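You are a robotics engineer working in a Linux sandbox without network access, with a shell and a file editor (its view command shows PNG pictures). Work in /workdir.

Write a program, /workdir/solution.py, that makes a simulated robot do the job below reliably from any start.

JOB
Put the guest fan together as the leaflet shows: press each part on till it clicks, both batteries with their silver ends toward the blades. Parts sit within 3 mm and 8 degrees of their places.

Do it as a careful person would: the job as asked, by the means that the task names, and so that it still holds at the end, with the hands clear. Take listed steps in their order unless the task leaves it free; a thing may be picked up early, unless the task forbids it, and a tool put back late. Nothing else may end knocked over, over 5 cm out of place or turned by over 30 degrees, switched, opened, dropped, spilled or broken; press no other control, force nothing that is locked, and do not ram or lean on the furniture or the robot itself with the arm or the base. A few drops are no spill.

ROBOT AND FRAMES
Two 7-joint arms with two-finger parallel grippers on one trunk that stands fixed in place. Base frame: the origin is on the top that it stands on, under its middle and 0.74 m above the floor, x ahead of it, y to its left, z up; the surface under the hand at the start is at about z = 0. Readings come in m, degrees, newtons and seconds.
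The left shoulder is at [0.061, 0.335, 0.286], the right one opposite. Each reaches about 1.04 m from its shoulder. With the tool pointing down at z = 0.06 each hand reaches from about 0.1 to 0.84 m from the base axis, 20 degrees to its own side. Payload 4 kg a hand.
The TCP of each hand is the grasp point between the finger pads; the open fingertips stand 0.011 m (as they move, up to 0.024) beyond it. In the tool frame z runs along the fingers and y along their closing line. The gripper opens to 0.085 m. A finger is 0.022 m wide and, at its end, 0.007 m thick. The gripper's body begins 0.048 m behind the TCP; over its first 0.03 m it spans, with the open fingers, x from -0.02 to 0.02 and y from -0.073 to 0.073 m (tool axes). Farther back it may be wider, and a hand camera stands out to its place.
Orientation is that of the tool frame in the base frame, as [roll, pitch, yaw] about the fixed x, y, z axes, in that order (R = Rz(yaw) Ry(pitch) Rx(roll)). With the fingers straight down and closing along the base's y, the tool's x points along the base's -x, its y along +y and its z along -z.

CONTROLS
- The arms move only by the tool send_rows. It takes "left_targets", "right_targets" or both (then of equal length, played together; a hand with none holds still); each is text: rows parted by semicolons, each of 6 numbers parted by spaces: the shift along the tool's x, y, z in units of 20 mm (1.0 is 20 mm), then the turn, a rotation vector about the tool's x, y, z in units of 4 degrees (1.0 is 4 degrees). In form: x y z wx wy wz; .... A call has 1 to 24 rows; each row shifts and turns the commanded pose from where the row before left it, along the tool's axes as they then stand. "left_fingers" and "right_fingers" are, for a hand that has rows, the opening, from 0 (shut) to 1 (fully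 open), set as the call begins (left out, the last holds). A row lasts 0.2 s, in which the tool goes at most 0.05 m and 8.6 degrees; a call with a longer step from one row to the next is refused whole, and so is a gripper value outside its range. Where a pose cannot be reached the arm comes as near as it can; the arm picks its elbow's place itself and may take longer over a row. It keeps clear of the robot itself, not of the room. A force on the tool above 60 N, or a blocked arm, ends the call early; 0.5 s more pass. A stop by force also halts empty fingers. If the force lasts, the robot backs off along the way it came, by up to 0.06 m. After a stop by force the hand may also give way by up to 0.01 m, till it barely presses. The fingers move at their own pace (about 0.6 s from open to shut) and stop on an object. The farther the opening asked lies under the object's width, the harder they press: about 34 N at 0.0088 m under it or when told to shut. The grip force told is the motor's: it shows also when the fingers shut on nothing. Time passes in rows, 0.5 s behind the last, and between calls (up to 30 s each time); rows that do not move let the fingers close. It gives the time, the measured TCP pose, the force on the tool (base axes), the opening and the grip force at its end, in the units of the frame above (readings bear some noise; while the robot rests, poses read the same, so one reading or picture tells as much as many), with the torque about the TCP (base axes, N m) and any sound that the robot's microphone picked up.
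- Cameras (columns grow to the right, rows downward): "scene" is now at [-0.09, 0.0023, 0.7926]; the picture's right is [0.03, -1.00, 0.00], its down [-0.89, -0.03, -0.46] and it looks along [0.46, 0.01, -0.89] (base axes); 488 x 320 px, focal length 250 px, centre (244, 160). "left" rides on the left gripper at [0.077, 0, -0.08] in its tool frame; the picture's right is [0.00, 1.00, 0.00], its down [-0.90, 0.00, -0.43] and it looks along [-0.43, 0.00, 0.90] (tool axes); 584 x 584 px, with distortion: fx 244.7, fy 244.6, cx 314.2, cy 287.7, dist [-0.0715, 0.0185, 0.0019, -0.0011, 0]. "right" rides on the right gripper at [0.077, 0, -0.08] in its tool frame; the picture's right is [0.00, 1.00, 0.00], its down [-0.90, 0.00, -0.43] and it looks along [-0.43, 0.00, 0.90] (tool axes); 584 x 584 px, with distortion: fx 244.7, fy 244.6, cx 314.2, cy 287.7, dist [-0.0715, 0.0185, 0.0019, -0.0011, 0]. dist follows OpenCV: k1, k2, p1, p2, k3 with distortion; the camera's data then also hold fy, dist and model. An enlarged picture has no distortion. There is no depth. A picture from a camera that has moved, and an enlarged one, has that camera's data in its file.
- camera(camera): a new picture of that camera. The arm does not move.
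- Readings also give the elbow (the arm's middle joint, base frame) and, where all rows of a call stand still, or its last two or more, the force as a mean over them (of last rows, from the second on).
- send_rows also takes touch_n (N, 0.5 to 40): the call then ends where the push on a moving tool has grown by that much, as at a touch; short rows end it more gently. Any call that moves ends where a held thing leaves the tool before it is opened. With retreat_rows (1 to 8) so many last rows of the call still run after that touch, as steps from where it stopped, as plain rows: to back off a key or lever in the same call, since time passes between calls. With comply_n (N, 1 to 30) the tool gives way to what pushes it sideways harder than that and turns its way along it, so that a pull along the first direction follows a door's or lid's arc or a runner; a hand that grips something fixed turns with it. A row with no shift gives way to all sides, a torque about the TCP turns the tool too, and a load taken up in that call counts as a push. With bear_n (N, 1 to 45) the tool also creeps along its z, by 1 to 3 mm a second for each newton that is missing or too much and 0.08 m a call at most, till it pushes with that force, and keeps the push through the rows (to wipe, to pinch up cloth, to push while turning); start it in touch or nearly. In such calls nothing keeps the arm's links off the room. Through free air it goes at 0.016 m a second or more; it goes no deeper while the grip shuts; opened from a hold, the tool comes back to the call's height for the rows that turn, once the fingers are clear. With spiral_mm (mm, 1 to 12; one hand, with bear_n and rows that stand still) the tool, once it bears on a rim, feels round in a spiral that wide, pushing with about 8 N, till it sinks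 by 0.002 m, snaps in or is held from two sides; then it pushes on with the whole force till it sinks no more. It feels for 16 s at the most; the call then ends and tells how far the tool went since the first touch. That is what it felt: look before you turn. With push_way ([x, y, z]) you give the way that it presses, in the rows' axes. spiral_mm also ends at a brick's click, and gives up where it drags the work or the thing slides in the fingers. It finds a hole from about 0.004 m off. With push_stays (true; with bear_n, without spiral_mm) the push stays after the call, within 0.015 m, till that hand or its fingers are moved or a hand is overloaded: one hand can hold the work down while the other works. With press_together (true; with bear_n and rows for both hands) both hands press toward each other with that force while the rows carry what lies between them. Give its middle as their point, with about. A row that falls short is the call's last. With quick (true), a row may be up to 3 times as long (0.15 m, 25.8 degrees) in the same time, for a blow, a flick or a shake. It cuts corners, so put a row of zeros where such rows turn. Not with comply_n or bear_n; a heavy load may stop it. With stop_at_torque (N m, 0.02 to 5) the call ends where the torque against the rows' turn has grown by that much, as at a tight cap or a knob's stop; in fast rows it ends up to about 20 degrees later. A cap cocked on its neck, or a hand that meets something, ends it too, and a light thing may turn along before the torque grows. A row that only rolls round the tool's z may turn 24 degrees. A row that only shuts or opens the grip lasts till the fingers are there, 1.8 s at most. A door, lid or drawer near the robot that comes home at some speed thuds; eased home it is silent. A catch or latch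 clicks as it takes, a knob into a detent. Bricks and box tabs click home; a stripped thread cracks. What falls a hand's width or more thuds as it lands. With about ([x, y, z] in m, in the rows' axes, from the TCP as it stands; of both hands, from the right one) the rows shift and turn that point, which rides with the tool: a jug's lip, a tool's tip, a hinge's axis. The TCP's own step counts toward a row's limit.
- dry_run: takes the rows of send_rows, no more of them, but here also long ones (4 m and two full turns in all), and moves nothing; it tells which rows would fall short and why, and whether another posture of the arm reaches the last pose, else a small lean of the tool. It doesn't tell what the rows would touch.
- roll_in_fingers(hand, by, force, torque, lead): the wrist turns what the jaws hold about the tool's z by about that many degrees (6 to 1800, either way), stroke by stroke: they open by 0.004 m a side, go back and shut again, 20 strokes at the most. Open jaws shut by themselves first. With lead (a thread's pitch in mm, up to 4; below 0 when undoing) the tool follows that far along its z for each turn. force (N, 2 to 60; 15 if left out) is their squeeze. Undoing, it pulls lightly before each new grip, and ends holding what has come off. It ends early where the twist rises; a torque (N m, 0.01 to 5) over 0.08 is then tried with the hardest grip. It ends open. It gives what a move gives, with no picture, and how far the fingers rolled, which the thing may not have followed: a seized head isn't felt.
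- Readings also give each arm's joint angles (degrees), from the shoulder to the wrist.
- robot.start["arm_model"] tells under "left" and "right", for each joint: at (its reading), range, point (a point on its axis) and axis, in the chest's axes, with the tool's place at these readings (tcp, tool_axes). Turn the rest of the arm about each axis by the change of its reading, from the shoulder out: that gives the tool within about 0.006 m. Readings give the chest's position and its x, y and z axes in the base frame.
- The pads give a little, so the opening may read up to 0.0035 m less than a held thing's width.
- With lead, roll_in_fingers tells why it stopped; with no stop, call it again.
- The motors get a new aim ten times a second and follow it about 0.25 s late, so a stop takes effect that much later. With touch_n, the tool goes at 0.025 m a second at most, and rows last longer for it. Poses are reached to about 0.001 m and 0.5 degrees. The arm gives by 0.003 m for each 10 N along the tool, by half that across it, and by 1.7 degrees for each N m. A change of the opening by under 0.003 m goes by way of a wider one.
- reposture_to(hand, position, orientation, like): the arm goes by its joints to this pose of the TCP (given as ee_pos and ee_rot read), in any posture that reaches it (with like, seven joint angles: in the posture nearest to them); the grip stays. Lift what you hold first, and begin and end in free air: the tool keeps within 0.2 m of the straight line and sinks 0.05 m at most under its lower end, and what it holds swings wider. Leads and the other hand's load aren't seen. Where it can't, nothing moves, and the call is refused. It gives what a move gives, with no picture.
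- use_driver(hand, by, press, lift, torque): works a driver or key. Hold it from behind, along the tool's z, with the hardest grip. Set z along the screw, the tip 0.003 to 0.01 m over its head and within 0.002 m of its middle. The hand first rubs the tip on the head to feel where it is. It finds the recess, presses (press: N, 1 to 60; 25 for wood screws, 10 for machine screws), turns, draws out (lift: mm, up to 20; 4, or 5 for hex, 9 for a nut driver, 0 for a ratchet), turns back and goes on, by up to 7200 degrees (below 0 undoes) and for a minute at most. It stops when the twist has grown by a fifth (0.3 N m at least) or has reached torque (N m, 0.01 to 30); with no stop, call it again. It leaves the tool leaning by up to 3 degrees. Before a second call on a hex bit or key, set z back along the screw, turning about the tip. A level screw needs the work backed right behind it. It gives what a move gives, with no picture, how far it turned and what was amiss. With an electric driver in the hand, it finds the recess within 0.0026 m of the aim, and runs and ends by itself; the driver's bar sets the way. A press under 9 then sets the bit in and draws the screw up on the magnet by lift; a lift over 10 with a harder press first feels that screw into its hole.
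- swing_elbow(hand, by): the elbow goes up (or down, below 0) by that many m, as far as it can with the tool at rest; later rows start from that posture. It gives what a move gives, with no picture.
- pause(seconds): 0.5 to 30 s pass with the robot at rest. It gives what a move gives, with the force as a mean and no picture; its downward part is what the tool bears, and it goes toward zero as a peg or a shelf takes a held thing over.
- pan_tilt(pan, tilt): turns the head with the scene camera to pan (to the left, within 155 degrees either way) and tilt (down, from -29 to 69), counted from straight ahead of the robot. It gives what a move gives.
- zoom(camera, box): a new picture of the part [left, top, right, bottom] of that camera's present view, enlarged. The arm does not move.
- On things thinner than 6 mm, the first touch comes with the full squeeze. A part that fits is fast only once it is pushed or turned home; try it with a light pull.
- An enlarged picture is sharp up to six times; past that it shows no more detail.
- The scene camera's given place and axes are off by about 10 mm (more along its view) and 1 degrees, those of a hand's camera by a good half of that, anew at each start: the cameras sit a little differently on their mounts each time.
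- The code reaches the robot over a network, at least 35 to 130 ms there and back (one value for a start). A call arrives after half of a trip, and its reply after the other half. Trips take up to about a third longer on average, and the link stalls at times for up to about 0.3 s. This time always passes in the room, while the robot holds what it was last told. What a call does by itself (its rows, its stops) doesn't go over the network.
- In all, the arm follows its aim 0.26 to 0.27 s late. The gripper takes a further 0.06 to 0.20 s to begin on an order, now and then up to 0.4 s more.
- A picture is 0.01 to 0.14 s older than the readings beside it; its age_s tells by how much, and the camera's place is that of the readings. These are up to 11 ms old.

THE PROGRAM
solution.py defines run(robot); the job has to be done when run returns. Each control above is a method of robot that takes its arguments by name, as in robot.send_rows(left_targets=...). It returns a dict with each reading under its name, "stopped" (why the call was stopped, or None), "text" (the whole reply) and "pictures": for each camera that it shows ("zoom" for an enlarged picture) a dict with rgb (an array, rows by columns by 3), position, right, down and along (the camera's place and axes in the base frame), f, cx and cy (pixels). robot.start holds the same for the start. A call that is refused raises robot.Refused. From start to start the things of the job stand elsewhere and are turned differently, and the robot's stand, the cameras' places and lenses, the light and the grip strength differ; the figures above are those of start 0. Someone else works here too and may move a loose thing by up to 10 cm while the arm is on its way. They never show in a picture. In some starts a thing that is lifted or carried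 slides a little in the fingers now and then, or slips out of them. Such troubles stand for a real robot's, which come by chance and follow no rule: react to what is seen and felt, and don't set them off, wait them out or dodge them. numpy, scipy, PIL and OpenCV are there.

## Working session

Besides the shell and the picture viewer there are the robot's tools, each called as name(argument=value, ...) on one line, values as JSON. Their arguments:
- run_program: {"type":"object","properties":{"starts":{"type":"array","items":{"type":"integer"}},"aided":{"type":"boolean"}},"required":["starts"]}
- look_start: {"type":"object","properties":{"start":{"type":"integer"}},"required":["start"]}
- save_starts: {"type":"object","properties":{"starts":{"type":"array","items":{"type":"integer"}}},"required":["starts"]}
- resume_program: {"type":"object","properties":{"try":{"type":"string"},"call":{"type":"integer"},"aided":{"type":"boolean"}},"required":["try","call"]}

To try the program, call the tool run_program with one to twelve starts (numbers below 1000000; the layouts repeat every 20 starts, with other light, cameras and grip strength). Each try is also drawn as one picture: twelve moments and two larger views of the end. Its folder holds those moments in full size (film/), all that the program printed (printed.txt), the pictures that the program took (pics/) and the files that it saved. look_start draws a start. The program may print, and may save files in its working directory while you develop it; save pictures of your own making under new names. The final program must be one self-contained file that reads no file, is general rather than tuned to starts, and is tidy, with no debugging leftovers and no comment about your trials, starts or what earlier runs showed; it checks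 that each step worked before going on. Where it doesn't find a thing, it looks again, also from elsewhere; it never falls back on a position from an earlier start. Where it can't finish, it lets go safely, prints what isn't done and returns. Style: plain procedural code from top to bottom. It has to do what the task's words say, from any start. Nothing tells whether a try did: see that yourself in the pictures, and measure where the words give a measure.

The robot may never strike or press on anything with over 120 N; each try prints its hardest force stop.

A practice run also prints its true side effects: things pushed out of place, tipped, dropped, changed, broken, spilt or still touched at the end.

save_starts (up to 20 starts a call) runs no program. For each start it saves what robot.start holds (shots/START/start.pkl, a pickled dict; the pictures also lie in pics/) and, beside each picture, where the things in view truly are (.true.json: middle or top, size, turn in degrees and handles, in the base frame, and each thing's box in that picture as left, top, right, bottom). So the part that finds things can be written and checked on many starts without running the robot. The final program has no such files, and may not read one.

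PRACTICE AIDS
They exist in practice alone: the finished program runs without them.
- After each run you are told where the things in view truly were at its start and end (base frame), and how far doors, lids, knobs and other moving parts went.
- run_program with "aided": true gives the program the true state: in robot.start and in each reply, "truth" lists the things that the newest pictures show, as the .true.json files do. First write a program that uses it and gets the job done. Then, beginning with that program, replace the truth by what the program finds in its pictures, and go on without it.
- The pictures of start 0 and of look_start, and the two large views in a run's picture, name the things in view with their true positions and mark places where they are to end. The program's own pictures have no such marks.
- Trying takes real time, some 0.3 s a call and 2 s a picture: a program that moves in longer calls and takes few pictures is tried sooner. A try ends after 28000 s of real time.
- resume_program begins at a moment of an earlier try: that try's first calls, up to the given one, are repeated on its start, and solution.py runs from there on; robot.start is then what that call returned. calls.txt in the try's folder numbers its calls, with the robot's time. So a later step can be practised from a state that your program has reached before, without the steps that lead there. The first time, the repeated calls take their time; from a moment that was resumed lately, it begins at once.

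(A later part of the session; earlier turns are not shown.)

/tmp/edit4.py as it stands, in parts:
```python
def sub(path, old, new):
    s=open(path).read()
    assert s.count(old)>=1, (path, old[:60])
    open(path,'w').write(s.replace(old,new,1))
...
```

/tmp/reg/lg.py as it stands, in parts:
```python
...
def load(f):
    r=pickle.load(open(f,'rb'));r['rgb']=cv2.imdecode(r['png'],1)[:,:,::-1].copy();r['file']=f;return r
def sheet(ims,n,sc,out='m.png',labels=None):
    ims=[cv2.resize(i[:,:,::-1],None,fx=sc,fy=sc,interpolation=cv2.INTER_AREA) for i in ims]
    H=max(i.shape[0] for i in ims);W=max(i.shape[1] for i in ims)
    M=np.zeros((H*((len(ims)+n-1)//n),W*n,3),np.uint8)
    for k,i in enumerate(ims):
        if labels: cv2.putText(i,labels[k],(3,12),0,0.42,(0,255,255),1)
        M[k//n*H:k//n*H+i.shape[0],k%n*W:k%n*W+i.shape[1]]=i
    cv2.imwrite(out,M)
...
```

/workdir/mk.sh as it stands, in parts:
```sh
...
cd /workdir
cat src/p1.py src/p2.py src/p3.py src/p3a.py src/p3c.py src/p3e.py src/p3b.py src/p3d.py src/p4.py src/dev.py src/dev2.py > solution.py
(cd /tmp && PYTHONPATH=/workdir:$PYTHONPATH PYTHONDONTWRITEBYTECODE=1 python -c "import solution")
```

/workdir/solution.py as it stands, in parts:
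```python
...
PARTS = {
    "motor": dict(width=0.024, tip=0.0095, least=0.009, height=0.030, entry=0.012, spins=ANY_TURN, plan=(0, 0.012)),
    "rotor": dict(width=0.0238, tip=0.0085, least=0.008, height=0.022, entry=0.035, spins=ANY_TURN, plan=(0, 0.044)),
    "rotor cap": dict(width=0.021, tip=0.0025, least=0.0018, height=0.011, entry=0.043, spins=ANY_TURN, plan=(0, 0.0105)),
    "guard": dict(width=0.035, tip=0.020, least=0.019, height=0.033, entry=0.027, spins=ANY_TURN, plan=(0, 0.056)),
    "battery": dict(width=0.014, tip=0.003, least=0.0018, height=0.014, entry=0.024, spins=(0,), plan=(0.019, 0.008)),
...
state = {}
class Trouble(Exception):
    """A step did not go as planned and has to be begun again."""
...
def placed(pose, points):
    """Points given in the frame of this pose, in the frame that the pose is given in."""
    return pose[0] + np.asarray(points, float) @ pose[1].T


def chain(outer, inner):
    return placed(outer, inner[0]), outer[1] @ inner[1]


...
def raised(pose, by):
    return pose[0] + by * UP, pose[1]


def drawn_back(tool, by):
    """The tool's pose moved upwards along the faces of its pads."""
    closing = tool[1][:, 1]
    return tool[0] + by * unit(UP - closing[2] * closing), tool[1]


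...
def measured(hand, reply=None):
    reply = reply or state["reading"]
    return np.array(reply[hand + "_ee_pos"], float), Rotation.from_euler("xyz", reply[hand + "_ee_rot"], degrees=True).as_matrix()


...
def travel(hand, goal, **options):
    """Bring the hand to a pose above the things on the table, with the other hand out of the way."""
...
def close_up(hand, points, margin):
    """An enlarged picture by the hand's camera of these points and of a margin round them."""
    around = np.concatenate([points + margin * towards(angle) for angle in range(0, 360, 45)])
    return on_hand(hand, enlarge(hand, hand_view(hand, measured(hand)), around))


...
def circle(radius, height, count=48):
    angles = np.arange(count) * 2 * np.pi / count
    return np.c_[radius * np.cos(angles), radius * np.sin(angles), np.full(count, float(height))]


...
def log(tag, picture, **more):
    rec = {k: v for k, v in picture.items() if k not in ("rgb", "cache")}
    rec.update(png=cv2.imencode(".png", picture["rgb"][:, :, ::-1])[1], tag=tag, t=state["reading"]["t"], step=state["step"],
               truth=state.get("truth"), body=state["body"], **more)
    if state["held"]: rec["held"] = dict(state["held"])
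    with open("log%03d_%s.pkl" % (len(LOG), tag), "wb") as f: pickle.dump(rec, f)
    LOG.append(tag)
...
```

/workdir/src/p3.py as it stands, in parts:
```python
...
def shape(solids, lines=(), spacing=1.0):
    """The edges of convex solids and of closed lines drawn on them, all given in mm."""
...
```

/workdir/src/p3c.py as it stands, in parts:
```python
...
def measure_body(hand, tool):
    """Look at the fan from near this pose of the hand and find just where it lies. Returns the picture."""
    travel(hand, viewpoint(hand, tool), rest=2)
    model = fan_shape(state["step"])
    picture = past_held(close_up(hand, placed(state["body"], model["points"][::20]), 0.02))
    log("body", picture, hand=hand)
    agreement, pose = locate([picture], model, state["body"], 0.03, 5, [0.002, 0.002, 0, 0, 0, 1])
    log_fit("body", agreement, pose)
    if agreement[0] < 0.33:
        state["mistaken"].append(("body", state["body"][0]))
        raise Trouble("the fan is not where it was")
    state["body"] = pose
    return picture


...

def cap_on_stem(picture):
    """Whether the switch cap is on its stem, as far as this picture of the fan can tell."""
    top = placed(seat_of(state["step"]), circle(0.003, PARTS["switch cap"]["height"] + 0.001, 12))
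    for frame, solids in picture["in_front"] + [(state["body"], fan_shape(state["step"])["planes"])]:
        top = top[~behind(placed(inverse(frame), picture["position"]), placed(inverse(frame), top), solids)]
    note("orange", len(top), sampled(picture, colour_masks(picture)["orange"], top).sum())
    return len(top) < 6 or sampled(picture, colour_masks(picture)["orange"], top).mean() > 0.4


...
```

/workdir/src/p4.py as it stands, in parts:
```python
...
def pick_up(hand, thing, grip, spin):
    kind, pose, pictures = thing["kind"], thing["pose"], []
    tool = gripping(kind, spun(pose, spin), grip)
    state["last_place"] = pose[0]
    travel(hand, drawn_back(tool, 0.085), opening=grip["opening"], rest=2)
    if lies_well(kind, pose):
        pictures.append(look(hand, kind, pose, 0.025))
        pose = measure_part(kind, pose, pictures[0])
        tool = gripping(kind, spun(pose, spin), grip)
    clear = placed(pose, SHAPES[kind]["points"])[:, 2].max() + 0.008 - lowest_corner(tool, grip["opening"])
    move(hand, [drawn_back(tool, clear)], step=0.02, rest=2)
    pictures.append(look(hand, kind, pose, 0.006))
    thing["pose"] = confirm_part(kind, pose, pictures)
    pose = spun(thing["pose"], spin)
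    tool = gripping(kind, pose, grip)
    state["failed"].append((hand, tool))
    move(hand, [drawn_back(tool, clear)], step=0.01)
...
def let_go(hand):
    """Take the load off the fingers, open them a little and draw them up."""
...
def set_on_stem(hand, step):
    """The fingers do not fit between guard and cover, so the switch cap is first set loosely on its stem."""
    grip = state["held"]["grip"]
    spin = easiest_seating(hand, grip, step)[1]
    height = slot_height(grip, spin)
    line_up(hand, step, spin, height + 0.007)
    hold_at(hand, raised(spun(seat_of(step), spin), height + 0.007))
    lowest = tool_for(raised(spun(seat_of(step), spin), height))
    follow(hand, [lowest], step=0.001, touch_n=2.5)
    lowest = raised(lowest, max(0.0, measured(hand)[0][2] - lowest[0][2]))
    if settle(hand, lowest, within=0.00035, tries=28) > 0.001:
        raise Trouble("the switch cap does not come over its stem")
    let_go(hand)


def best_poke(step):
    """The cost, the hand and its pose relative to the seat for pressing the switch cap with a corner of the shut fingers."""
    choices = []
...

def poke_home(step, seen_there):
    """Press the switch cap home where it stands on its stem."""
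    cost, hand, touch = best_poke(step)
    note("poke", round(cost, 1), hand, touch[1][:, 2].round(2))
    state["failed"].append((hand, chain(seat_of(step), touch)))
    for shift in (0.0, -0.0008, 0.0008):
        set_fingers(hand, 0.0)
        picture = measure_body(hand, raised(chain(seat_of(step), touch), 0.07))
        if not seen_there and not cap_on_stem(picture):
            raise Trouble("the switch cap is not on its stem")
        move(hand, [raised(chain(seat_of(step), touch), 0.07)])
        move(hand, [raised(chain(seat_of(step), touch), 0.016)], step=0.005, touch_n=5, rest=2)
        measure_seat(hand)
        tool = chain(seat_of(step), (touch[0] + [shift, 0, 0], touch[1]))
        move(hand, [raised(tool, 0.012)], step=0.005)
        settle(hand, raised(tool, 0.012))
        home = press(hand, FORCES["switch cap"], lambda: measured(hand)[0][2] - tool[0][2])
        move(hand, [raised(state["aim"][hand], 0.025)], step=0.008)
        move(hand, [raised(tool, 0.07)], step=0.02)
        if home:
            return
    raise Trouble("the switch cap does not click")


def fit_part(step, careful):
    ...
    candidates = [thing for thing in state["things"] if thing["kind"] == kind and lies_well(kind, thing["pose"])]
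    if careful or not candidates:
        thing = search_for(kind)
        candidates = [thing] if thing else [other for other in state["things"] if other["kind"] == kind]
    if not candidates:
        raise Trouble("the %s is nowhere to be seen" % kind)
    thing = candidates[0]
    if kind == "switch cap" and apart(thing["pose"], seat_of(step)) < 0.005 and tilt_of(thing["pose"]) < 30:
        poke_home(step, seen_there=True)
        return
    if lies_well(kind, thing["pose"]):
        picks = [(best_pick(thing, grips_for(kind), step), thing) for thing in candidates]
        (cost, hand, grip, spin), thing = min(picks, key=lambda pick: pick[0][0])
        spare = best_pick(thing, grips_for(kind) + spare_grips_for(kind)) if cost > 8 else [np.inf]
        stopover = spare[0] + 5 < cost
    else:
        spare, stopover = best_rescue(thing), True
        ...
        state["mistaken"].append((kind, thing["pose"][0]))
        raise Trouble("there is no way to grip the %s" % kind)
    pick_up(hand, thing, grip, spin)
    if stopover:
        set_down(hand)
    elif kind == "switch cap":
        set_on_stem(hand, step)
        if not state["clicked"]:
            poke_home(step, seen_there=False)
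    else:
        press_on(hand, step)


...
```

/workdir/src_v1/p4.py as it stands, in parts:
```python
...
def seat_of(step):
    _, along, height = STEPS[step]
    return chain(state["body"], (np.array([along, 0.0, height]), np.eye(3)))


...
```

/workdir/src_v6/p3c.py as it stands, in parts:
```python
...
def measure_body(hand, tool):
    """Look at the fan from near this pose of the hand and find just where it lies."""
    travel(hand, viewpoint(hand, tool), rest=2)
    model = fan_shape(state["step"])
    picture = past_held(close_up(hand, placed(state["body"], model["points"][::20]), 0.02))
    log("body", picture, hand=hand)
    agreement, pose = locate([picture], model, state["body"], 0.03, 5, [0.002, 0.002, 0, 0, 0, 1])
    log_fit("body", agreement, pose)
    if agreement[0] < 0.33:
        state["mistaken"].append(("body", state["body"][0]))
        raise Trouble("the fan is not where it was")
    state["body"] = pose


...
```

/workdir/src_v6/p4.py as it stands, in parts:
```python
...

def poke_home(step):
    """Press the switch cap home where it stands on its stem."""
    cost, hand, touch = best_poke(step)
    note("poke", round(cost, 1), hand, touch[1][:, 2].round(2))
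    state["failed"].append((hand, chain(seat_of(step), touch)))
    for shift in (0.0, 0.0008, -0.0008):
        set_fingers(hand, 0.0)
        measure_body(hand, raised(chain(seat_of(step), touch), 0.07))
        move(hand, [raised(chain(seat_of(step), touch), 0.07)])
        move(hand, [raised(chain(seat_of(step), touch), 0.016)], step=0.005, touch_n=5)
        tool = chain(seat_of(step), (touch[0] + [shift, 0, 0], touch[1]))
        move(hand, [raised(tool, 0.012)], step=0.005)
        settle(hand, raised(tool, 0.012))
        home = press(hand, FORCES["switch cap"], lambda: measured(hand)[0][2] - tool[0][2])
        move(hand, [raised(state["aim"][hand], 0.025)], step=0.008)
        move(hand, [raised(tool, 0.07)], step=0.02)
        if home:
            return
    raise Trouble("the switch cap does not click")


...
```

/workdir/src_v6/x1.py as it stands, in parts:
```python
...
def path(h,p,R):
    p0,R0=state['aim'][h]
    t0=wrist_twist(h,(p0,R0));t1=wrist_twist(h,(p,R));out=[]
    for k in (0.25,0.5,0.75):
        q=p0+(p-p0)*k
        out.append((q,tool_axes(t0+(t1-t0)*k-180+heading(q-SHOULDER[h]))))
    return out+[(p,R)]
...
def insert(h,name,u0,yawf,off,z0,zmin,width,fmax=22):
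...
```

```bash
cd /workdir; for s in 204 205 206 207 208 209; do echo == $s; grep -E " seat |heard|poke|orange|unsettled|plan|^[0-9]+ [27] pressed" runs/055_start$s/diary.txt | sed 's/tilt0//g; s/yaw-\?0 //g; s/  */ /g' | cut -c1-260; done
```

```text
== 204
121 0 seat 0.73 [ 0.3 -0.1] yaw-0.0 T[-0.3 -1.5 -0. ] T[-0.6 -1.4 -0. ] 
157 1 seat 0.74 [ 0.1 -0.1] yaw0.0 T[-0.4 -0. -0. ] T[-0.4 0.1 -0. ] 
213 2 seat 0.74 [ 0.2 -0.2] yaw-0.0 T[-0. -0.4 -0. ] T[-0.2 -0.2 -0. ] 
231 2 pressed True right 1.5:-0,0,3 1.4:0,-0,5 1.3:1,-1,6 1.3:0,1,7 1.3:1,0,7 1.2:1,-1,9 0.1:1,-0,8* 0.1:-1,1,3*
257 3 seat 0.00 [0. 0.] yaw-0.0 T[ 0.3 -0. -0. ] T[ 0.3 -0. -0. ] 
300 4 seat 0.75 [0.1 0.2] yaw0.1 T[-0.1 -1.2 -0. ] T[-0.2 -1.2 -0. ] 
360 5 seat 0.64 [-0. 0.1] yaw-0.1 T[ 0.8 -1.2 -0. ] T[ 0.8 -1.7 -0. ] 
421 6 seat 0.73 [ 0.2 -0.1] yaw-0.0 T[ 0.4 -0.8 -0. ] T[ 0.1 -0.8 -0. ] 
504 7 seat 0.79 [ 0. -0.4] yaw-0.0 T[-0.1 -3.5 -0. ] yaw1 T[-0.1 -3.1 -0. ] yaw1 
515 7 poke 1.3 left [ 0.52 -0. -0.86]
526 7 orange 12 12
533 7 seat 0.80 [0. 0.4] yaw-0.1 T[-0.2 -1.6 -0. ] yaw1 T[-0.2 -2.1 -0. ] yaw1 
547 7 pressed True left 1.1:0,-1,3 0.9:-1,-0,5 0.8:-0,-1,7 0.3:-0,-0,7 -0.2:-1,-1,8* 0.0:-1,-1,3*
== 205
120 0 seat 0.89 [ 0.7 -0. ] yaw-0.0 T[ 0.1 0. -0. ] T[-0.6 0. -0. ] 
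152 1 plan rotor 0.3 left (0, 0, 0, 0.0238) 195 stopover
219 1 seat 0.70 [ 0. -0.6] yaw0.1 T[-0.9 -0.4 -0. ] T[-0.9 0.2 -0. ] 
248 2 plan rotor cap 14.3 right (0, -15, 0.003, 0.021) 165 
282 2 unsettled right off [ 12.5 104.4 -237.2] rot [ -8.9 20.1 -78. ] F [0.1, 0.6, -0.4] q [66.2, 39.6, -34.1, 63.6, 24.2, 78.1, -33.7] post 19 z [-0.25 0.07 -0.97] x [ 0.93 -0.26 -0.26]
302 2 plan rotor cap 20.0 right (0, -15, 0.003, 0.021) 165 
328 2 seat 0.68 [0.1 0.1] yaw0.0 T[-0.6 0.1 -0. ] T[-0.7 -0. -0. ] 
350 2 pressed True right 1.4:1,0,3 1.4:0,-0,3 1.3:1,-1,6 1.2:-0,1,8 1.2:1,0,8 0.1:-1,-0,10* 0.2:2,-1,3*
388 3 seat 0.70 [-0.3 0.1] yaw-0.1 T[-0.9 -0.4 -0. ] T[-0.7 -0.4 -0. ] yaw1 
433 4 seat 0.74 [-0.2 -0.1] yaw-0.1 T[-0.4 0.8 -0. ] yaw-1 T[-0.2 0.8 -0. ] 
489 5 seat 0.74 [-0.2 -0.5] yaw-0.0 T[-1. -0.5 -0. ] T[-0.8 -0.1 -0. ] 
516 6 plan cover 5.6 right (0, -12, 0, 0.029) 0 
556 6 seat 0.44 [-0.3 -0.1] yaw0.0 T[ 0. 0.6 -0. ] T[ 0.3 0.7 -0. ] 
604 7 plan switch cap 6.6 left (0, 0, 0.006, 0.014) 15 
646 7 seat 0.80 [0. 0.] yaw0.1 T[-0.8 -0.5 -0. ] T[-0.9 -0.5 -0. ] 
659 7 poke 1.6 right [ 0.54 0. -0.84]
677 7 orange 0 0
683 7 seat 0.66 [-0.2 0.1] yaw0.1 T[-0.9 0.1 -0. ] T[-0.7 0.1 -0. ] 
715 7 pressed True right 0.9:0,-0,3 1.2:-1,-1,3 1.0:-0,1,2 0.9:1,-0,6 0.8:-0,1,7 0.3:-0,-0,8 -0.3:-2,-0,10 -0.4:-1,1,11 -0.4:0,-0,12 -0.3:-3,-0,11 -0.4:1,-0,13 -0.4:-1,-0,14 -0.4:-1,-0,16 -0.5:-1,-1,18* 0.0:-1,-1,4*
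== 206
114 0 seat 0.75 [-0.2 -0.4] yaw0.0 T[-0.2 0.8 -0. ] T[-0. 1.2 -0. ] 
207 1 seat 0.73 [ 0.1 -0.1] yaw0.1 T[ 1.3 -0.6 -0. ] T[ 1.2 -0.5 -0. ] 
250 2 seat 0.82 [-0. 0.1] yaw-0.0 T[ 0.7 -0.1 -0. ] T[ 0.7 -0.2 -0. ] 
271 2 pressed True left 1.2:-0,1,1 1.1:-0,1,3 1.0:1,-1,5 1.0:1,-1,5 1.0:1,-0,6 0.9:1,1,7 0.9:-0,1,7 0.8:-0,-1,9 0.1:2,-0,11* 0.1:1,0,0*
299 3 seat 0.96 [0.2 0.3] yaw0.0 T[ 1.2 -0.2 -0. ] T[ 1. -0.5 -0. ] 
358 4 seat 0.67 [-0. 0.] yaw-0.1 T[ 0.2 0.5 -0. ] T[ 0.2 0.4 -0. ] 
388 5 plan battery 0.3 right (-90, 0, 0, 0.051) 0 stopover
462 5 seat 0.70 [ 0.2 -0.1] yaw0.1 T[ 1. -0.8 -0. ] T[ 0.7 -0.5 -0. ] 
518 6 seat 0.70 [0.2 0. ] yaw0.0 T[ 0.3 0. -0. ] T[ 0.1 -0. -0. ] 
548 7 plan switch cap 4.3 left (0, -8, -0.0042, 0.014) 105 
649 7 seat 0.57 [-0.3 0.3] yaw-0.0 T[ 0.4 -0.5 -0. ] T[ 0.7 -0.9 -0. ] 
663 7 poke 1.2 left [ 0.54 0. -0.84]
669 7 orange 0 0
676 7 seat 0.64 [-0.2 0.4] yaw0.0 T[ 1.3 0.1 -0. ] T[ 1.5 -0.2 -0. ] 
698 7 pressed True left 1.0:-0,1,3 1.0:-0,1,3 0.9:0,1,4 0.8:-0,0,7 0.5:-1,1,8 -0.2:0,2,9* 0.0:-1,0,5*
== 207
94 0 plan motor 8.7 right (0, -15, 0.003, 0.024) 180 
117 0 seat 0.74 [ 0.2 -0.1] yaw-0.0 T[-0.4 0.7 -0. ] T[-0.6 0.7 -0. ] 
169 1 seat 0.74 [-0.2 -0.3] yaw0.1 T[-0.7 -0.4 0. ] T[-0.5 -0.1 0. ] 
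215 2 seat 0.75 [0.2 0.2] yaw-0.0 T[-1.2 1.2 0. ] T[-1.3 1. -0. ] 
235 2 pressed True right 1.1:-0,-0,-0 1.0:0,1,3 1.0:0,1,2 1.0:-0,0,5 0.9:-0,-0,7 0.8:0,0,8 0.8:-1,0,9 0.0:1,0,10* 0.0:1,-1,6*
265 3 seat 0.89 [0.3 0.5] yaw0.0 T[-1.3 0.2 -0. ] T[-1.5 -0.3 -0. ] 
298 4 seat 0.73 [0.4 0.3] yaw-0.1 T[-1.1 0.3 -0. ] T[-1.5 -0.1 -0. ] 
330 5 plan battery 6.9 left (180, -10, 0, 0.014) 0 
370 5 seat 0.66 [ 0.4 -0.2] yaw0.0 T[-0.6 0.4 -0. ] T[-1. 0.6 -0. ] 
435 6 seat 0.98 [0.2 0.3] yaw-0.0 T[-0.3 -0.2 -0. ] T[-0.5 -0.5 -0. ] 
478 7 plan switch cap 4.0 left (0, 15, 0.006, 0.014) 90 
515 7 seat 0.76 [-0.1 -0.6] yaw-0.1 T[-0.7 -0.9 -0. ] T[-0.7 -0.3 -0. ] 
529 7 poke 1.6 right [ 0.54 0. -0.84]
548 7 orange 0 0
555 7 seat 0.64 [0.1 0.3] yaw0.2 T[-1.2 -0.4 -0. ] T[-1.4 -0.5 -0. ] 
577 7 pressed True right 1.4:0,0,0 1.2:1,-0,2 1.2:0,-0,3 1.1:1,1,6 1.1:-1,1,4 0.9:2,1,7 0.8:-2,0,8 0.8:0,1,10 0.3:0,0,10* 0.3:-1,0,2*
== 208
113 0 seat 0.73 [ 0.1 -0.1] yaw-0.0 T[-0.4 0.3 -0. ] T[-0.5 0.4 -0. ] 
159 1 seat 0.73 [0. 0.1] yaw-0.0 T[-0.7 -0.3 -0. ] T[-0.8 -0.4 0. ] 
224 2 seat 0.66 [ 0.1 -0.1] yaw-0.1 T[-1.1 0.1 0. ] T[-1.1 0.2 0. ] 
247 2 pressed True left 1.4:-0,-1,2 1.4:0,0,1 1.3:-1,-0,3 1.3:-1,-0,5 1.2:-1,1,6 1.1:-0,-0,8 0.2:-1,-0,10* 0.2:-1,-0,3*
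272 3 seat 0.58 [0.1 0.1] yaw-0.0 T[-0.4 -0.1 0. ] T[-0.5 -0.2 0. ] 
314 4 seat 0.64 [ 0.2 -0.1] yaw-0.0 T[-0.8 -1. 0. ] T[-1. -1.1 0. ] 
368 5 seat 0.68 [0.2 0.2] yaw-0.0 T[-0.7 -1. 0. ] T[-0.9 -1.2 0. ] 
397 6 plan cover 6.5 right (0, 0, 0, 0.029) 0 
432 6 seat 0.93 [-0. 0.3] yaw-0.0 T[-0.6 -0.8 0. ] T[-0.6 -1.1 0. ] 
487 7 seat 0.74 [0.1 0.2] yaw0.0 T[-0.6 -0.2 0. ] T[-0.7 -0.3 0. ] 
496 7 poke 1.2 right [ 0.54 0. -0.84]
502 7 orange 0 0
509 7 seat 0.69 [-0.4 -0.3] yaw0.1 T[-1. -0.4 0. ] T[-0.6 -0. 0. ] 
528 7 pressed True right 1.1:1,-0,3 0.9:-0,-1,4 1.0:-0,0,5 0.8:-0,1,7 0.7:-0,-1,9 0.7:-0,1,8 0.2:1,0,10* 0.3:-1,0,3*
== 209
143 0 seat 0.75 [-0.1 -0.2] yaw0.0 T[-0.7 0.5 -0. ] T[-0.6 0.7 -0. ] 
196 1 seat 0.61 [0.3 0.3] yaw0.0 T[-0.4 0.4 -0. ] T[-0.7 0.1 -0. ] 
269 2 seat 0.74 [ 0. -0.4] yaw0.0 T[-1.1 -0.2 -0. ] T[-1.2 0.2 -0. ] 
291 2 pressed True right 1.6:0,-0,0 1.5:-0,-0,2 1.4:0,0,4 1.4:1,0,4 1.4:-0,0,5 1.3:0,-0,6 1.3:-1,0,6 1.3:-0,-0,8 -0.0:-0,-1,9* 0.1:-0,-2,4*
327 3 seat 0.67 [-0.3 0.2] yaw0.0 T[-0.7 -0.3 -0. ] T[-0.3 -0.5 -0. ] 
435 4 seat 0.69 [-0. 0.1] yaw0.1 T[-0.4 0.5 -0. ] T[-0.4 0.5 -0. ] 
464 5 plan battery 6.4 left (-90, 25, -0.005, 0.051) 0 stopover
541 5 seat 0.44 [-0.4 0.3] yaw0.1 T[-0.8 1.1 -0. ] T[-0.3 1.1 -0. ] 
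594 6 seat 0.63 [-0.1 0.4] yaw0.0 T[-0.7 -0.3 -0. ] T[-0.6 -0.6 -0. ] 
655 7 seat 0.81 [ 0.3 -0.1] yaw0.2 T[-0.9 0. -0. ] T[-1.2 0.3 -0. ] 
667 7 poke 3.0 left [ 0.52 -0.22 -0.83]
677 7 orange 12 12
684 7 seat 0.56 [-0.4 0. ] yaw-0.0 T[-0.8 1.1 -0. ] T[-0.4 1.1 -0. ] 
715 7 pressed True left 1.2:1,-0,2 1.0:1,1,3 0.8:0,0,6 0.7:-1,-1,6 0.3:0,-1,11 0.2:-0,0,11 -0.4:1,1,12 -0.4:2,0,12 -0.6:-3,-2,13 -0.5:0,-0,13 -0.6:-0,0,17 -0.9:0,-1,18* -0.2:-1,-1,4*
```

```bash
cd /workdir; awk '$1>=245 && $1<=312' runs/055_start205/diary.txt | cut -c1-330 | grep -v found; cat > /tmp/v.py <<'E'
import sys; sys.path.insert(0,'/workdir')
from tv import *
ims=[]
for s in (204,205,206,207):
    fs=sorted(glob.glob('runs/055_start%d/log*.pkl'%s))[-2:]
    for f in fs:
        r=load(f); h,w=r['rgb'].shape[:2]; k=260/max(h,w); im=np.zeros((260,260,3),np.uint8); q=cv2.resize(r['rgb'],None,fx=k,fy=k); im[:q.shape[0],:q.shape[1]]=q[:260,:260]; ims.append(im)
sheet(ims,4,1)
E
python /tmp/v.py
```

```text
246 1 pressed True left 0.6:0,0,0* 0.6:0,0,0*
248 2 plan rotor cap 14.3 right (0, -15, 0.003, 0.021) 165 
266 2 TEXT send_rows right hand out of reach, approached as far as the arm can: row 7 (row 7: the arm would meet the other arm; short by 0.009 m and 4.0 degrees) [[489.0, 411.0, 507.0], [144.0, 245.0, 265.0]]
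266 2 TEXT send_rows right hand out of reach, approached as far as the arm can: row 1 (row 1: the arm would meet the other arm; short by 0.017 m and 7.0 degrees) [[489.0, 410.0, 507.0], [144.0, 245.0, 265.0]]
267 2 TEXT send_rows right hand out of reach, approached as far as the arm can: row 1 (row 1: the arm would meet the other arm; short by 0.017 m and 7.0 degrees) [[489.0, 410.0, 507.0], [144.0, 245.0, 265.0]]
268 2 TEXT send_rows right hand out of reach, approached as far as the arm can: row 1 (row 1: the arm would meet the other arm; short by 0.018 m and 8.0 degrees) [[489.0, 410.0, 507.0], [144.0, 245.0, 265.0]]
269 2 TEXT send_rows right hand out of reach, approached as far as the arm can: row 1 (row 1: the arm would meet the other arm; short by 0.017 m and 8.0 degrees) [[489.0, 410.0, 507.0], [144.0, 245.0, 265.0]]
270 2 TEXT send_rows right hand out of reach, approached as far as the arm can: row 1 (row 1: the arm would meet the other arm; short by 0.02 m and 8.0 degrees) [[489.0, 410.0, 507.0], [144.0, 245.0, 265.0]]
270 2 fit rotor cap [0.83] [147.8 351.7  -0. ] yaw-0.4 tilt0.0 T[-0.8  0.3  0. ] yaw-138 tilt0
271 2 TEXT send_rows right hand out of reach, approached as far as the arm can: row 1 (row 1: the arm would meet the other arm; short by 0.017 m and 6.0 degrees) [[489.0, 410.0, 507.0], [144.0, 245.0, 265.0]]
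271 2 TEXT send_rows right hand out of reach, approached as far as the arm can: row 1 (row 1: the arm would meet the other arm; short by 0.02 m and 6.0 degrees) [[489.0, 410.0, 507.0], [144.0, 245.0, 265.0]]
271 2 fit rotor cap [0.83 0.82] [147.8 351.7  -0. ] yaw-0.4 tilt0.0 T[-0.8  0.3  0. ] yaw-138 tilt0
272 2 TEXT send_rows right hand out of reach, approached as far as the arm can: row 1 (row 1: the arm would meet the other arm; short by 0.009 m and 3.0 degrees) [[489.0, 410.0, 507.0], [144.0, 245.0, 265.0]]
273 2 TEXT send_rows right hand out of reach, approached as far as the arm can: row 1 (row 1: the arm would meet the other arm; short by 0.01 m and 3.0 degrees) [[489.0, 410.0, 507.0], [144.0, 245.0, 265.0]]
274 2 TEXT send_rows right hand out of reach, approached as far as the arm can: row 1 (row 1: the arm would meet the other arm; short by 0.011 m and 3.0 degrees) [[489.0, 410.0, 507.0], [144.0, 245.0, 265.0]]
275 2 TEXT send_rows right hand out of reach, approached as far as the arm can: row 1 (row 1: the arm would meet the other arm; short by 0.009 m and 3.0 degrees) [[489.0, 410.0, 507.0], [144.0, 245.0, 265.0]]
276 2 TEXT send_rows right hand out of reach, approached as far as the arm can: row 1 (row 1: the arm would meet the other arm; short by 0.004 m and 1.0 degrees) [[489.0, 410.0, 507.0], [144.0, 245.0, 265.0]]
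276 2 TEXT send_rows right hand out of reach, approached as far as the arm can: row 1 (row 1: the arm would meet the other arm; short by 0.003 m and 1.0 degrees) [[489.0, 410.0, 507.0], [144.0, 245.0, 265.0]]
278 2 TEXT send_rows right hand out of reach, approached as far as the arm can: row 3 (row 3: the arm would meet the other arm; short by 0.003 m and 1.0 degrees) [[489.0, 410.0, 507.0], [144.0, 245.0, 265.0]]
278 2 TEXT send_rows right hand out of reach, approached as far as the arm can: row 2 (row 2: the arm would meet the other arm; short by 0.003 m and 1.0 degrees) [[489.0, 410.0, 507.0], [144.0, 245.0, 265.0]]
280 2 TEXT send_rows right hand out of reach, approached as far as the arm can: row 2 (row 2: the arm would meet the other arm; short by 0.003 m and 1.0 degrees) [[489.0, 410.0, 507.0], [144.0, 245.0, 265.0]]
280 2 TEXT send_rows right hand out of reach, approached as far as the arm can: row 1 (row 1: the arm would meet the other arm; short by 0.003 m and 1.0 degrees) [[489.0, 410.0, 507.0], [144.0, 245.0, 265.0]]
282 2 TEXT send_rows right hand out of reach, approached as far as the arm can: row 3 (row 3: the arm would meet the other arm; short by 0.003 m and 1.0 degrees) [[489.0, 410.0, 507.0], [144.0, 245.0, 265.0]]
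282 2 TEXT send_rows right hand out of reach, approached as far as the arm can: row 1 (row 1: the arm would meet the other arm; short by 0.003 m and 1.0 degrees) [[489.0, 410.0, 507.0], [144.0, 245.0, 265.0]]
282 2 unsettled right off [  12.5  104.4 -237.2] rot [ -8.9  20.1 -78. ] F [0.1, 0.6, -0.4] q [66.2, 39.6, -34.1, 63.6, 24.2, 78.1, -33.7] post 19 z [-0.25  0.07 -0.97] x [ 0.93 -0.26 -0.26]
282 2 Trying again: the right hand does not get to its place
302 2 fit body [0.8] [195.1 122.    0. ] yaw-89.5 tilt0.0 T[-0.5 -0.4 -0. ] yaw0 tilt0
302 2 survey [195. 122.   0.] [('tray', [309, -223, 0]), ('tray', [316, 338, 0]), ('guard', [301, 390, 5]), ('cover', [418, -212, 5]), ('battery', [347, -136, 5]), ('battery', [412, 19, 0]), ('switch cap', [294, -297, 5]), ('rotor cap', [147, 349, 0])]
302 2 plan rotor cap 20.0 right (0, -15, 0.003, 0.021) 165 
308 2 fit rotor cap [0.84] [147.1 352.5  -0. ] yaw-0.4 tilt0.0 T[-0.1 -0.5  0. ] yaw-138 tilt0
310 2 fit rotor cap [0.85 0.77] [147.  352.5  -0.1] yaw-0.4 tilt0.0 T[-0.  -0.5  0.1] yaw-138 tilt0
```

View /workdir/m.png

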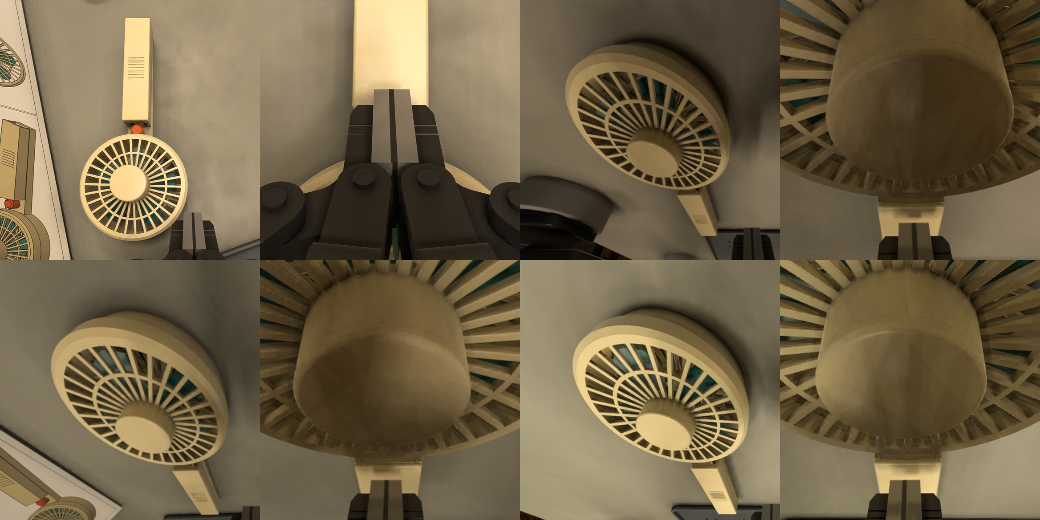

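```bash
cd /workdir; cat > /tmp/e4.py <<'E'
exec(open('/tmp/edit4.py').read())
sub('src/p3c.py','''lies. Returns the picture."""''','''lies."""''')
sub('src/p3c.py','''    state["body"] = pose
    return picture
''','''    state["body"] = pose
''')
sub('src/p3c.py','''def cap_on_stem(picture):
    """Whether the switch cap is on its stem, as far as this picture of the fan can tell."""
    top = placed(seat_of(state["step"]), circle(0.003, PARTS["switch cap"]["height"] + 0.001, 12))
''','''def cap_on_stem(hand):
    """Whether the switch cap is on its stem, as far as the hand's camera can tell from where it is."""
    top = placed(seat_of(state["step"]), circle(0.003, PARTS["switch cap"]["height"] + 0.001, 12))
    picture = close_up(hand, top, 0.07)
    log("stem", picture, hand=hand)
''')
sub('src/p4.py','''        picture = measure_body(hand, raised(chain(seat_of(step), touch), 0.07))
        if not seen_there and not cap_on_stem(picture):
            raise Trouble("the switch cap is not on its stem")
''','''        measure_body(hand, raised(chain(seat_of(step), touch), 0.07))
''')
sub('src/p4.py','def poke_home(step, seen_there):','def poke_home(step):')
sub('src/p4.py','poke_home(step, seen_there=True)','poke_home(step)')
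sub('src/p4.py','poke_home(step, seen_there=False)','poke_home(step)')
sub('src/p4.py','''        raise Trouble("the switch cap does not come over its stem")
    let_go(hand)
''','''        raise Trouble("the switch cap does not come over its stem")
    state["last_place"] = seat_of(step)[0]
    let_go(hand)
    if not cap_on_stem(hand):
        raise Trouble("the switch cap has not stayed on its stem")
''')
sub('src/p4.py','''    travel(hand, drawn_back(tool, 0.085), opening=grip["opening"], rest=2)
''','''    travel(hand, drawn_back(tool, 0.085), opening=grip["opening"], rest=2)
    if np.linalg.norm(measured(hand)[0] - drawn_back(tool, 0.085)[0]) > 0.04:
        state["failed"].append((hand, tool))
        raise Trouble("the %s hand does not get over the %s" % (hand, kind))
''')
E
python /tmp/e4.py; ./mk.sh; cat src/x13.py >> solution.py
```

```text
(no output)
```

run_program(starts=[210,211,212,213,214,215], aided=true)

```text
start 210: the program ran to its end; ended at 976 s after 699 calls; force stops 0; side effects: none; picture: runs/056_start210/film.png
truly, at the start (base frame, m): fan body middle [0.293, 0.057, 0.013], turned -165.0 degrees; fan motor middle [0.476, 0.21, 0.015], turned -89.0 degrees; five-blade rotor middle [0.291, 0.393, 0.016], turned 117.0 degrees; rotor cap middle [0.328, 0.228, 0.006], turned -154.0 degrees; fan guard middle [0.424, 0.405, 0.021], turned -86.0 degrees; blue battery middle [0.247, -0.078, 0.007], turned -6.0 degrees; blue battery middle [0.47, -0.141, 0.012], turned -2.0 degrees; battery cover middle [0.424, -0.257, 0.014], turned 0.0 degrees; switch cap middle [0.386, -0.332, 0.011], turned 157.0 degrees; guest fan leaflet middle [0.668, 0.07, 0.133], turned -89.0 degrees; fan head tray middle [0.36,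 0.39, 0.006], turned -86.0 degrees; fan handle tray middle [0.371, -0.225, 0.006], turned -90.0 degrees
truly, at the end (base frame, m): fan body middle [0.291, 0.052, 0.013], turned -167.0 degrees; fan motor middle [0.361, 0.069, 0.019], turned -77.0 degrees; five-blade rotor middle [0.358, 0.069, 0.032], turned 180.0 degrees; rotor cap middle [0.361, 0.069, 0.044], turned -113.0 degrees; fan guard middle [0.361, 0.069, 0.037], turned -13.0 degrees; blue battery middle [0.258, 0.044, 0.02], turned -167.0 degrees; battery cover middle [0.23, 0.038, 0.021], turned 13.0 degrees; switch cap middle [0.299, 0.054, 0.018], turned -105.0 degrees
188/1 INJECTED drop of rotor [ 1.  0. 39.]
188/1 Trying again: injected
384/2 INJECTED drop of rotor cap [  25. -107.   64.]
384/2 Trying again: injected
545/4 INJECTED drop of battery [ 42. 108.  53.]
545/4 Trying again: injected
751/6 INJECTED drop of cover [134.  83.  33.]
751/6 Trying again: injected
976/8 The fan is put together.

start 211: the program ran to its end; ended at 677 s after 489 calls; force stops 0; side effects: none; picture: runs/056_start211/film.png
truly, at the start (base frame, m): fan body middle [0.329, 0.083, 0.013], turned 179.0 degrees; fan motor middle [0.526, 0.184, 0.015], turned -133.0 degrees; five-blade rotor middle [0.303, 0.432, 0.016], turned -90.0 degrees; rotor cap middle [0.197, 0.353, 0.006], turned 26.0 degrees; fan guard middle [0.449, 0.439, 0.021], turned 56.0 degrees; blue battery middle [0.502, -0.031, 0.007], turned 11.0 degrees; blue battery middle [0.285, -0.264, 0.012], turned -58.0 degrees; battery cover middle [0.283, -0.144, 0.014], turned 115.0 degrees; switch cap middle [0.19, -0.081, 0.006], turned -43.0 degrees; fan head tray middle [0.371, 0.395, 0.006], turned -90.0 degrees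; fan handle tray middle [0.347, -0.188, 0.006], turned -87.0 degrees; guest fan leaflet middle [0.663, 0.171, 0.133], turned -91.0 degrees
truly, at the end (base frame, m): fan body middle [0.334, 0.086, 0.013], turned 179.0 degrees; fan motor middle [0.406, 0.085, 0.02], turned -164.0 degrees; five-blade rotor middle [0.409, 0.085, 0.033], turned -9.0 degrees; fan guard middle [0.406, 0.085, 0.037], turned 99.0 degrees; battery cover middle [0.272, 0.087, 0.021], turned 180.0 degrees; switch cap middle [0.342, 0.086, 0.018], turned -24.0 degrees
162/1 INJECTED drop of rotor [  52. -152.   64.]
162/1 Trying again: injected
554/7 INJECTED drop of switch cap [223. 165.  64.]
554/7 Trying again: injected
677/8 Not done: a part was heard to pop out of its clips after it had clicked in.

start 212: the program ran to its end; ended at 962 s after 660 calls; force stops 0; side effects: none; picture: runs/056_start212/film.png
truly, at the start (base frame, m): fan body middle [0.196, 0.035, 0.013], turned 5.0 degrees; fan motor middle [0.197, 0.21, 0.02], turned 64.0 degrees; five-blade rotor middle [0.252, 0.293, 0.016], turned -91.0 degrees; rotor cap middle [0.285, 0.122, 0.006], turned -71.0 degrees; fan guard middle [0.38, 0.273, 0.021], turned -16.0 degrees; blue battery middle [0.342, -0.325, 0.012], turned -159.0 degrees; blue battery middle [0.332, -0.235, 0.012], turned 7.0 degrees; battery cover middle [0.186, -0.328, 0.012], turned 89.0 degrees; switch cap middle [0.275, -0.261, 0.011], turned -170.0 degrees; guest fan leaflet middle [0.581, -0.087, 0.133], turned -89.0 degrees; fan head tray middle [0.319, 0.254, 0.006], turned -91.0 degrees; fan handle tray middle [0.32, -0.318, 0.006], turned -88.0 degrees
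truly, at the end (base frame, m): fan body middle [0.195, 0.032, 0.013], turned 5.0 degrees; five-blade rotor middle [0.125, 0.026, 0.032], turned -7.0 degrees; rotor cap middle [0.122, 0.026, 0.044], turned 61.0 degrees; fan guard middle [0.122, 0.026, 0.037], turned 93.0 degrees; battery cover middle [0.256, 0.038, 0.021], turned -175.0 degrees
167/1 INJECTED drop of rotor [-0.  0. 42.]
167/1 Trying again: injected
347/2 INJECTED drop of rotor cap [60. 61. 57.]
347/2 Trying again: injected
502/4 INJECTED drop of battery [ 174. -237.   64.]
502/4 Trying again: injected
741/6 INJECTED drop of cover [  54. -321.   66.]
741/6 Trying again: injected
962/8 The fan is put together.

start 213: the program ran to its end; ended at 655 s after 463 calls; force stops 0; side effects: none; picture: runs/056_start213/film.png
truly, at the start (base frame, m): fan body middle [0.29, -0.011, 0.013], turned -82.0 degrees; fan motor middle [0.186, 0.108, 0.015], turned 176.0 degrees; five-blade rotor middle [0.216, 0.373, 0.016], turned 42.0 degrees; rotor cap middle [0.1, 0.176, 0.006], turned -159.0 degrees; fan guard middle [0.356, 0.343, 0.021], turned 12.0 degrees; blue battery middle [0.413, -0.091, 0.007], turned -24.0 degrees; blue battery middle [0.194, -0.291, 0.012], turned 100.0 degrees; battery cover middle [0.34, -0.338, 0.014], turned 88.0 degrees; switch cap middle [0.192, -0.057, 0.006], turned 179.0 degrees; guest fan leaflet middle [0.606, 0.077, 0.133], turned -94.0 degrees; fan head tray middle [0.302, 0.314, 0.006], turned -90.0 degrees; fan handle tray middle [0.31, -0.31, 0.006], turned -84.0 degrees
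truly, at the end (base frame, m): fan body middle [0.287, -0.009, 0.013], turned -82.0 degrees; fan motor middle [0.277, 0.062, 0.019], turned -102.0 degrees; five-blade rotor middle [0.279, 0.061, 0.032], turned -21.0 degrees; fan guard middle [0.277, 0.062, 0.037], turned -41.0 degrees; blue battery middle [0.292, -0.042, 0.02], turned -81.0 degrees; battery cover middle [0.296, -0.071, 0.021], turned 98.0 degrees
221/2 INJECTED drop of rotor cap [ 2. -1. 34.]
221/2 Trying again: injected
319/4 INJECTED drop of battery [ 44. 108.  64.]
319/4 Trying again: injected
655/8 The fan is put together.

start 214: the program ran to its end; ended at 871 s after 600 calls; force stops 0; side effects: none; picture: runs/056_start214/film.png
truly, at the start (base frame, m): fan body middle [0.385, -0.005, 0.013], turned -52.0 degrees; fan motor middle [0.365, 0.355, 0.02], turned -70.0 degrees; five-blade rotor middle [0.278, 0.309, 0.016], turned -83.0 degrees; rotor cap middle [0.221, 0.012, 0.006], turned 65.0 degrees; fan guard middle [0.401, 0.245, 0.021], turned 95.0 degrees; blue battery middle [0.228, -0.299, 0.012], turned 17.0 degrees; blue battery middle [0.201, -0.049, 0.007], turned -136.0 degrees; battery cover middle [0.368, -0.415, 0.014], turned 124.0 degrees; switch cap middle [0.393, -0.301, 0.011], turned -35.0 degrees; fan head tray middle [0.35, 0.28, 0.006], turned -83.0 degrees; guest fan leaflet middle [0.652, -0.02, 0.133], turned -94.0 degrees; fan handle tray middle [0.331, -0.342, 0.006], turned -111.0 degrees
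truly, at the end (base frame, m): fan body middle [0.379, -0.001, 0.013], turned -52.0 degrees; fan motor middle [0.334, 0.056, 0.019], turned -120.0 degrees; five-blade rotor middle [0.334, 0.053, 0.032], turned -106.0 degrees; rotor cap middle [0.334, 0.056, 0.044], turned 59.0 degrees; fan guard middle [0.334, 0.056, 0.037], turned 60.0 degrees; blue battery middle [0.4, -0.027, 0.02], turned -52.0 degrees; battery cover middle [0.418, -0.049, 0.021], turned -52.0 degrees
260/3 INJECTED drop of guard [-144.   91.   64.]
260/3 Trying again: injected
406/5 INJECTED drop of battery [ 202. -283.   64.]
406/5 Trying again: injected
530/6 INJECTED drop of cover [ 310. -191.   63.]
530/6 Trying again: injected
871/8 The fan is put together.

start 215: the program ran to its end; ended at 1243 s after 802 calls; force stops 0; side effects: none; picture: runs/056_start215/film.png
truly, at the start (base frame, m): fan body middle [0.251, 0.058, 0.013], turned -80.0 degrees; fan motor middle [0.282, 0.266, 0.02], turned 172.0 degrees; five-blade rotor middle [0.249, 0.373, 0.016], turned -89.0 degrees; rotor cap middle [0.276, 0.309, 0.011], turned 86.0 degrees; fan guard middle [0.392, 0.293, 0.021], turned 26.0 degrees; blue battery middle [0.25, -0.238, 0.012], turned -8.0 degrees; blue battery middle [0.137, -0.191, 0.007], turned 77.0 degrees; battery cover middle [0.395, -0.237, 0.014], turned 136.0 degrees; switch cap middle [0.168, -0.32, 0.006], turned -83.0 degrees; guest fan leaflet middle [0.615, 0.047, 0.133], turned -91.0 degrees; fan head tray middle [0.318, 0.337, 0.006], turned -89.0 degrees; fan handle tray middle [0.321, -0.225, 0.006], turned -90.0 degrees
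truly, at the end (base frame, m): fan body middle [0.248, 0.061, 0.013], turned -79.0 degrees; fan motor middle [0.234, 0.132, 0.019], turned 49.0 degrees; five-blade rotor middle [0.236, 0.129, 0.032], turned -57.0 degrees; rotor cap middle [0.234, 0.132, 0.044], turned 173.0 degrees; fan guard middle [0.234, 0.132, 0.037], turned 6.0 degrees; battery cover middle [0.26, 0.0, 0.021], turned -79.0 degrees
109/0 INJECTED drop of motor [-95.  68.  64.]
109/0 Trying again: injected
258/0 Trying again: the motor has slid in the fingers
476/3 INJECTED drop of guard [ 7. 12. 56.]
476/3 Trying again: injected
641/4 INJECTED drop of battery [ 84. -39.  53.]
641/4 Trying again: injected
888/6 INJECTED drop of cover [134.   0.  33.]
888/6 Trying again: injected
1138/7 Trying again: the switch cap has not stayed on its stem
1242/8 The fan is put together.
```

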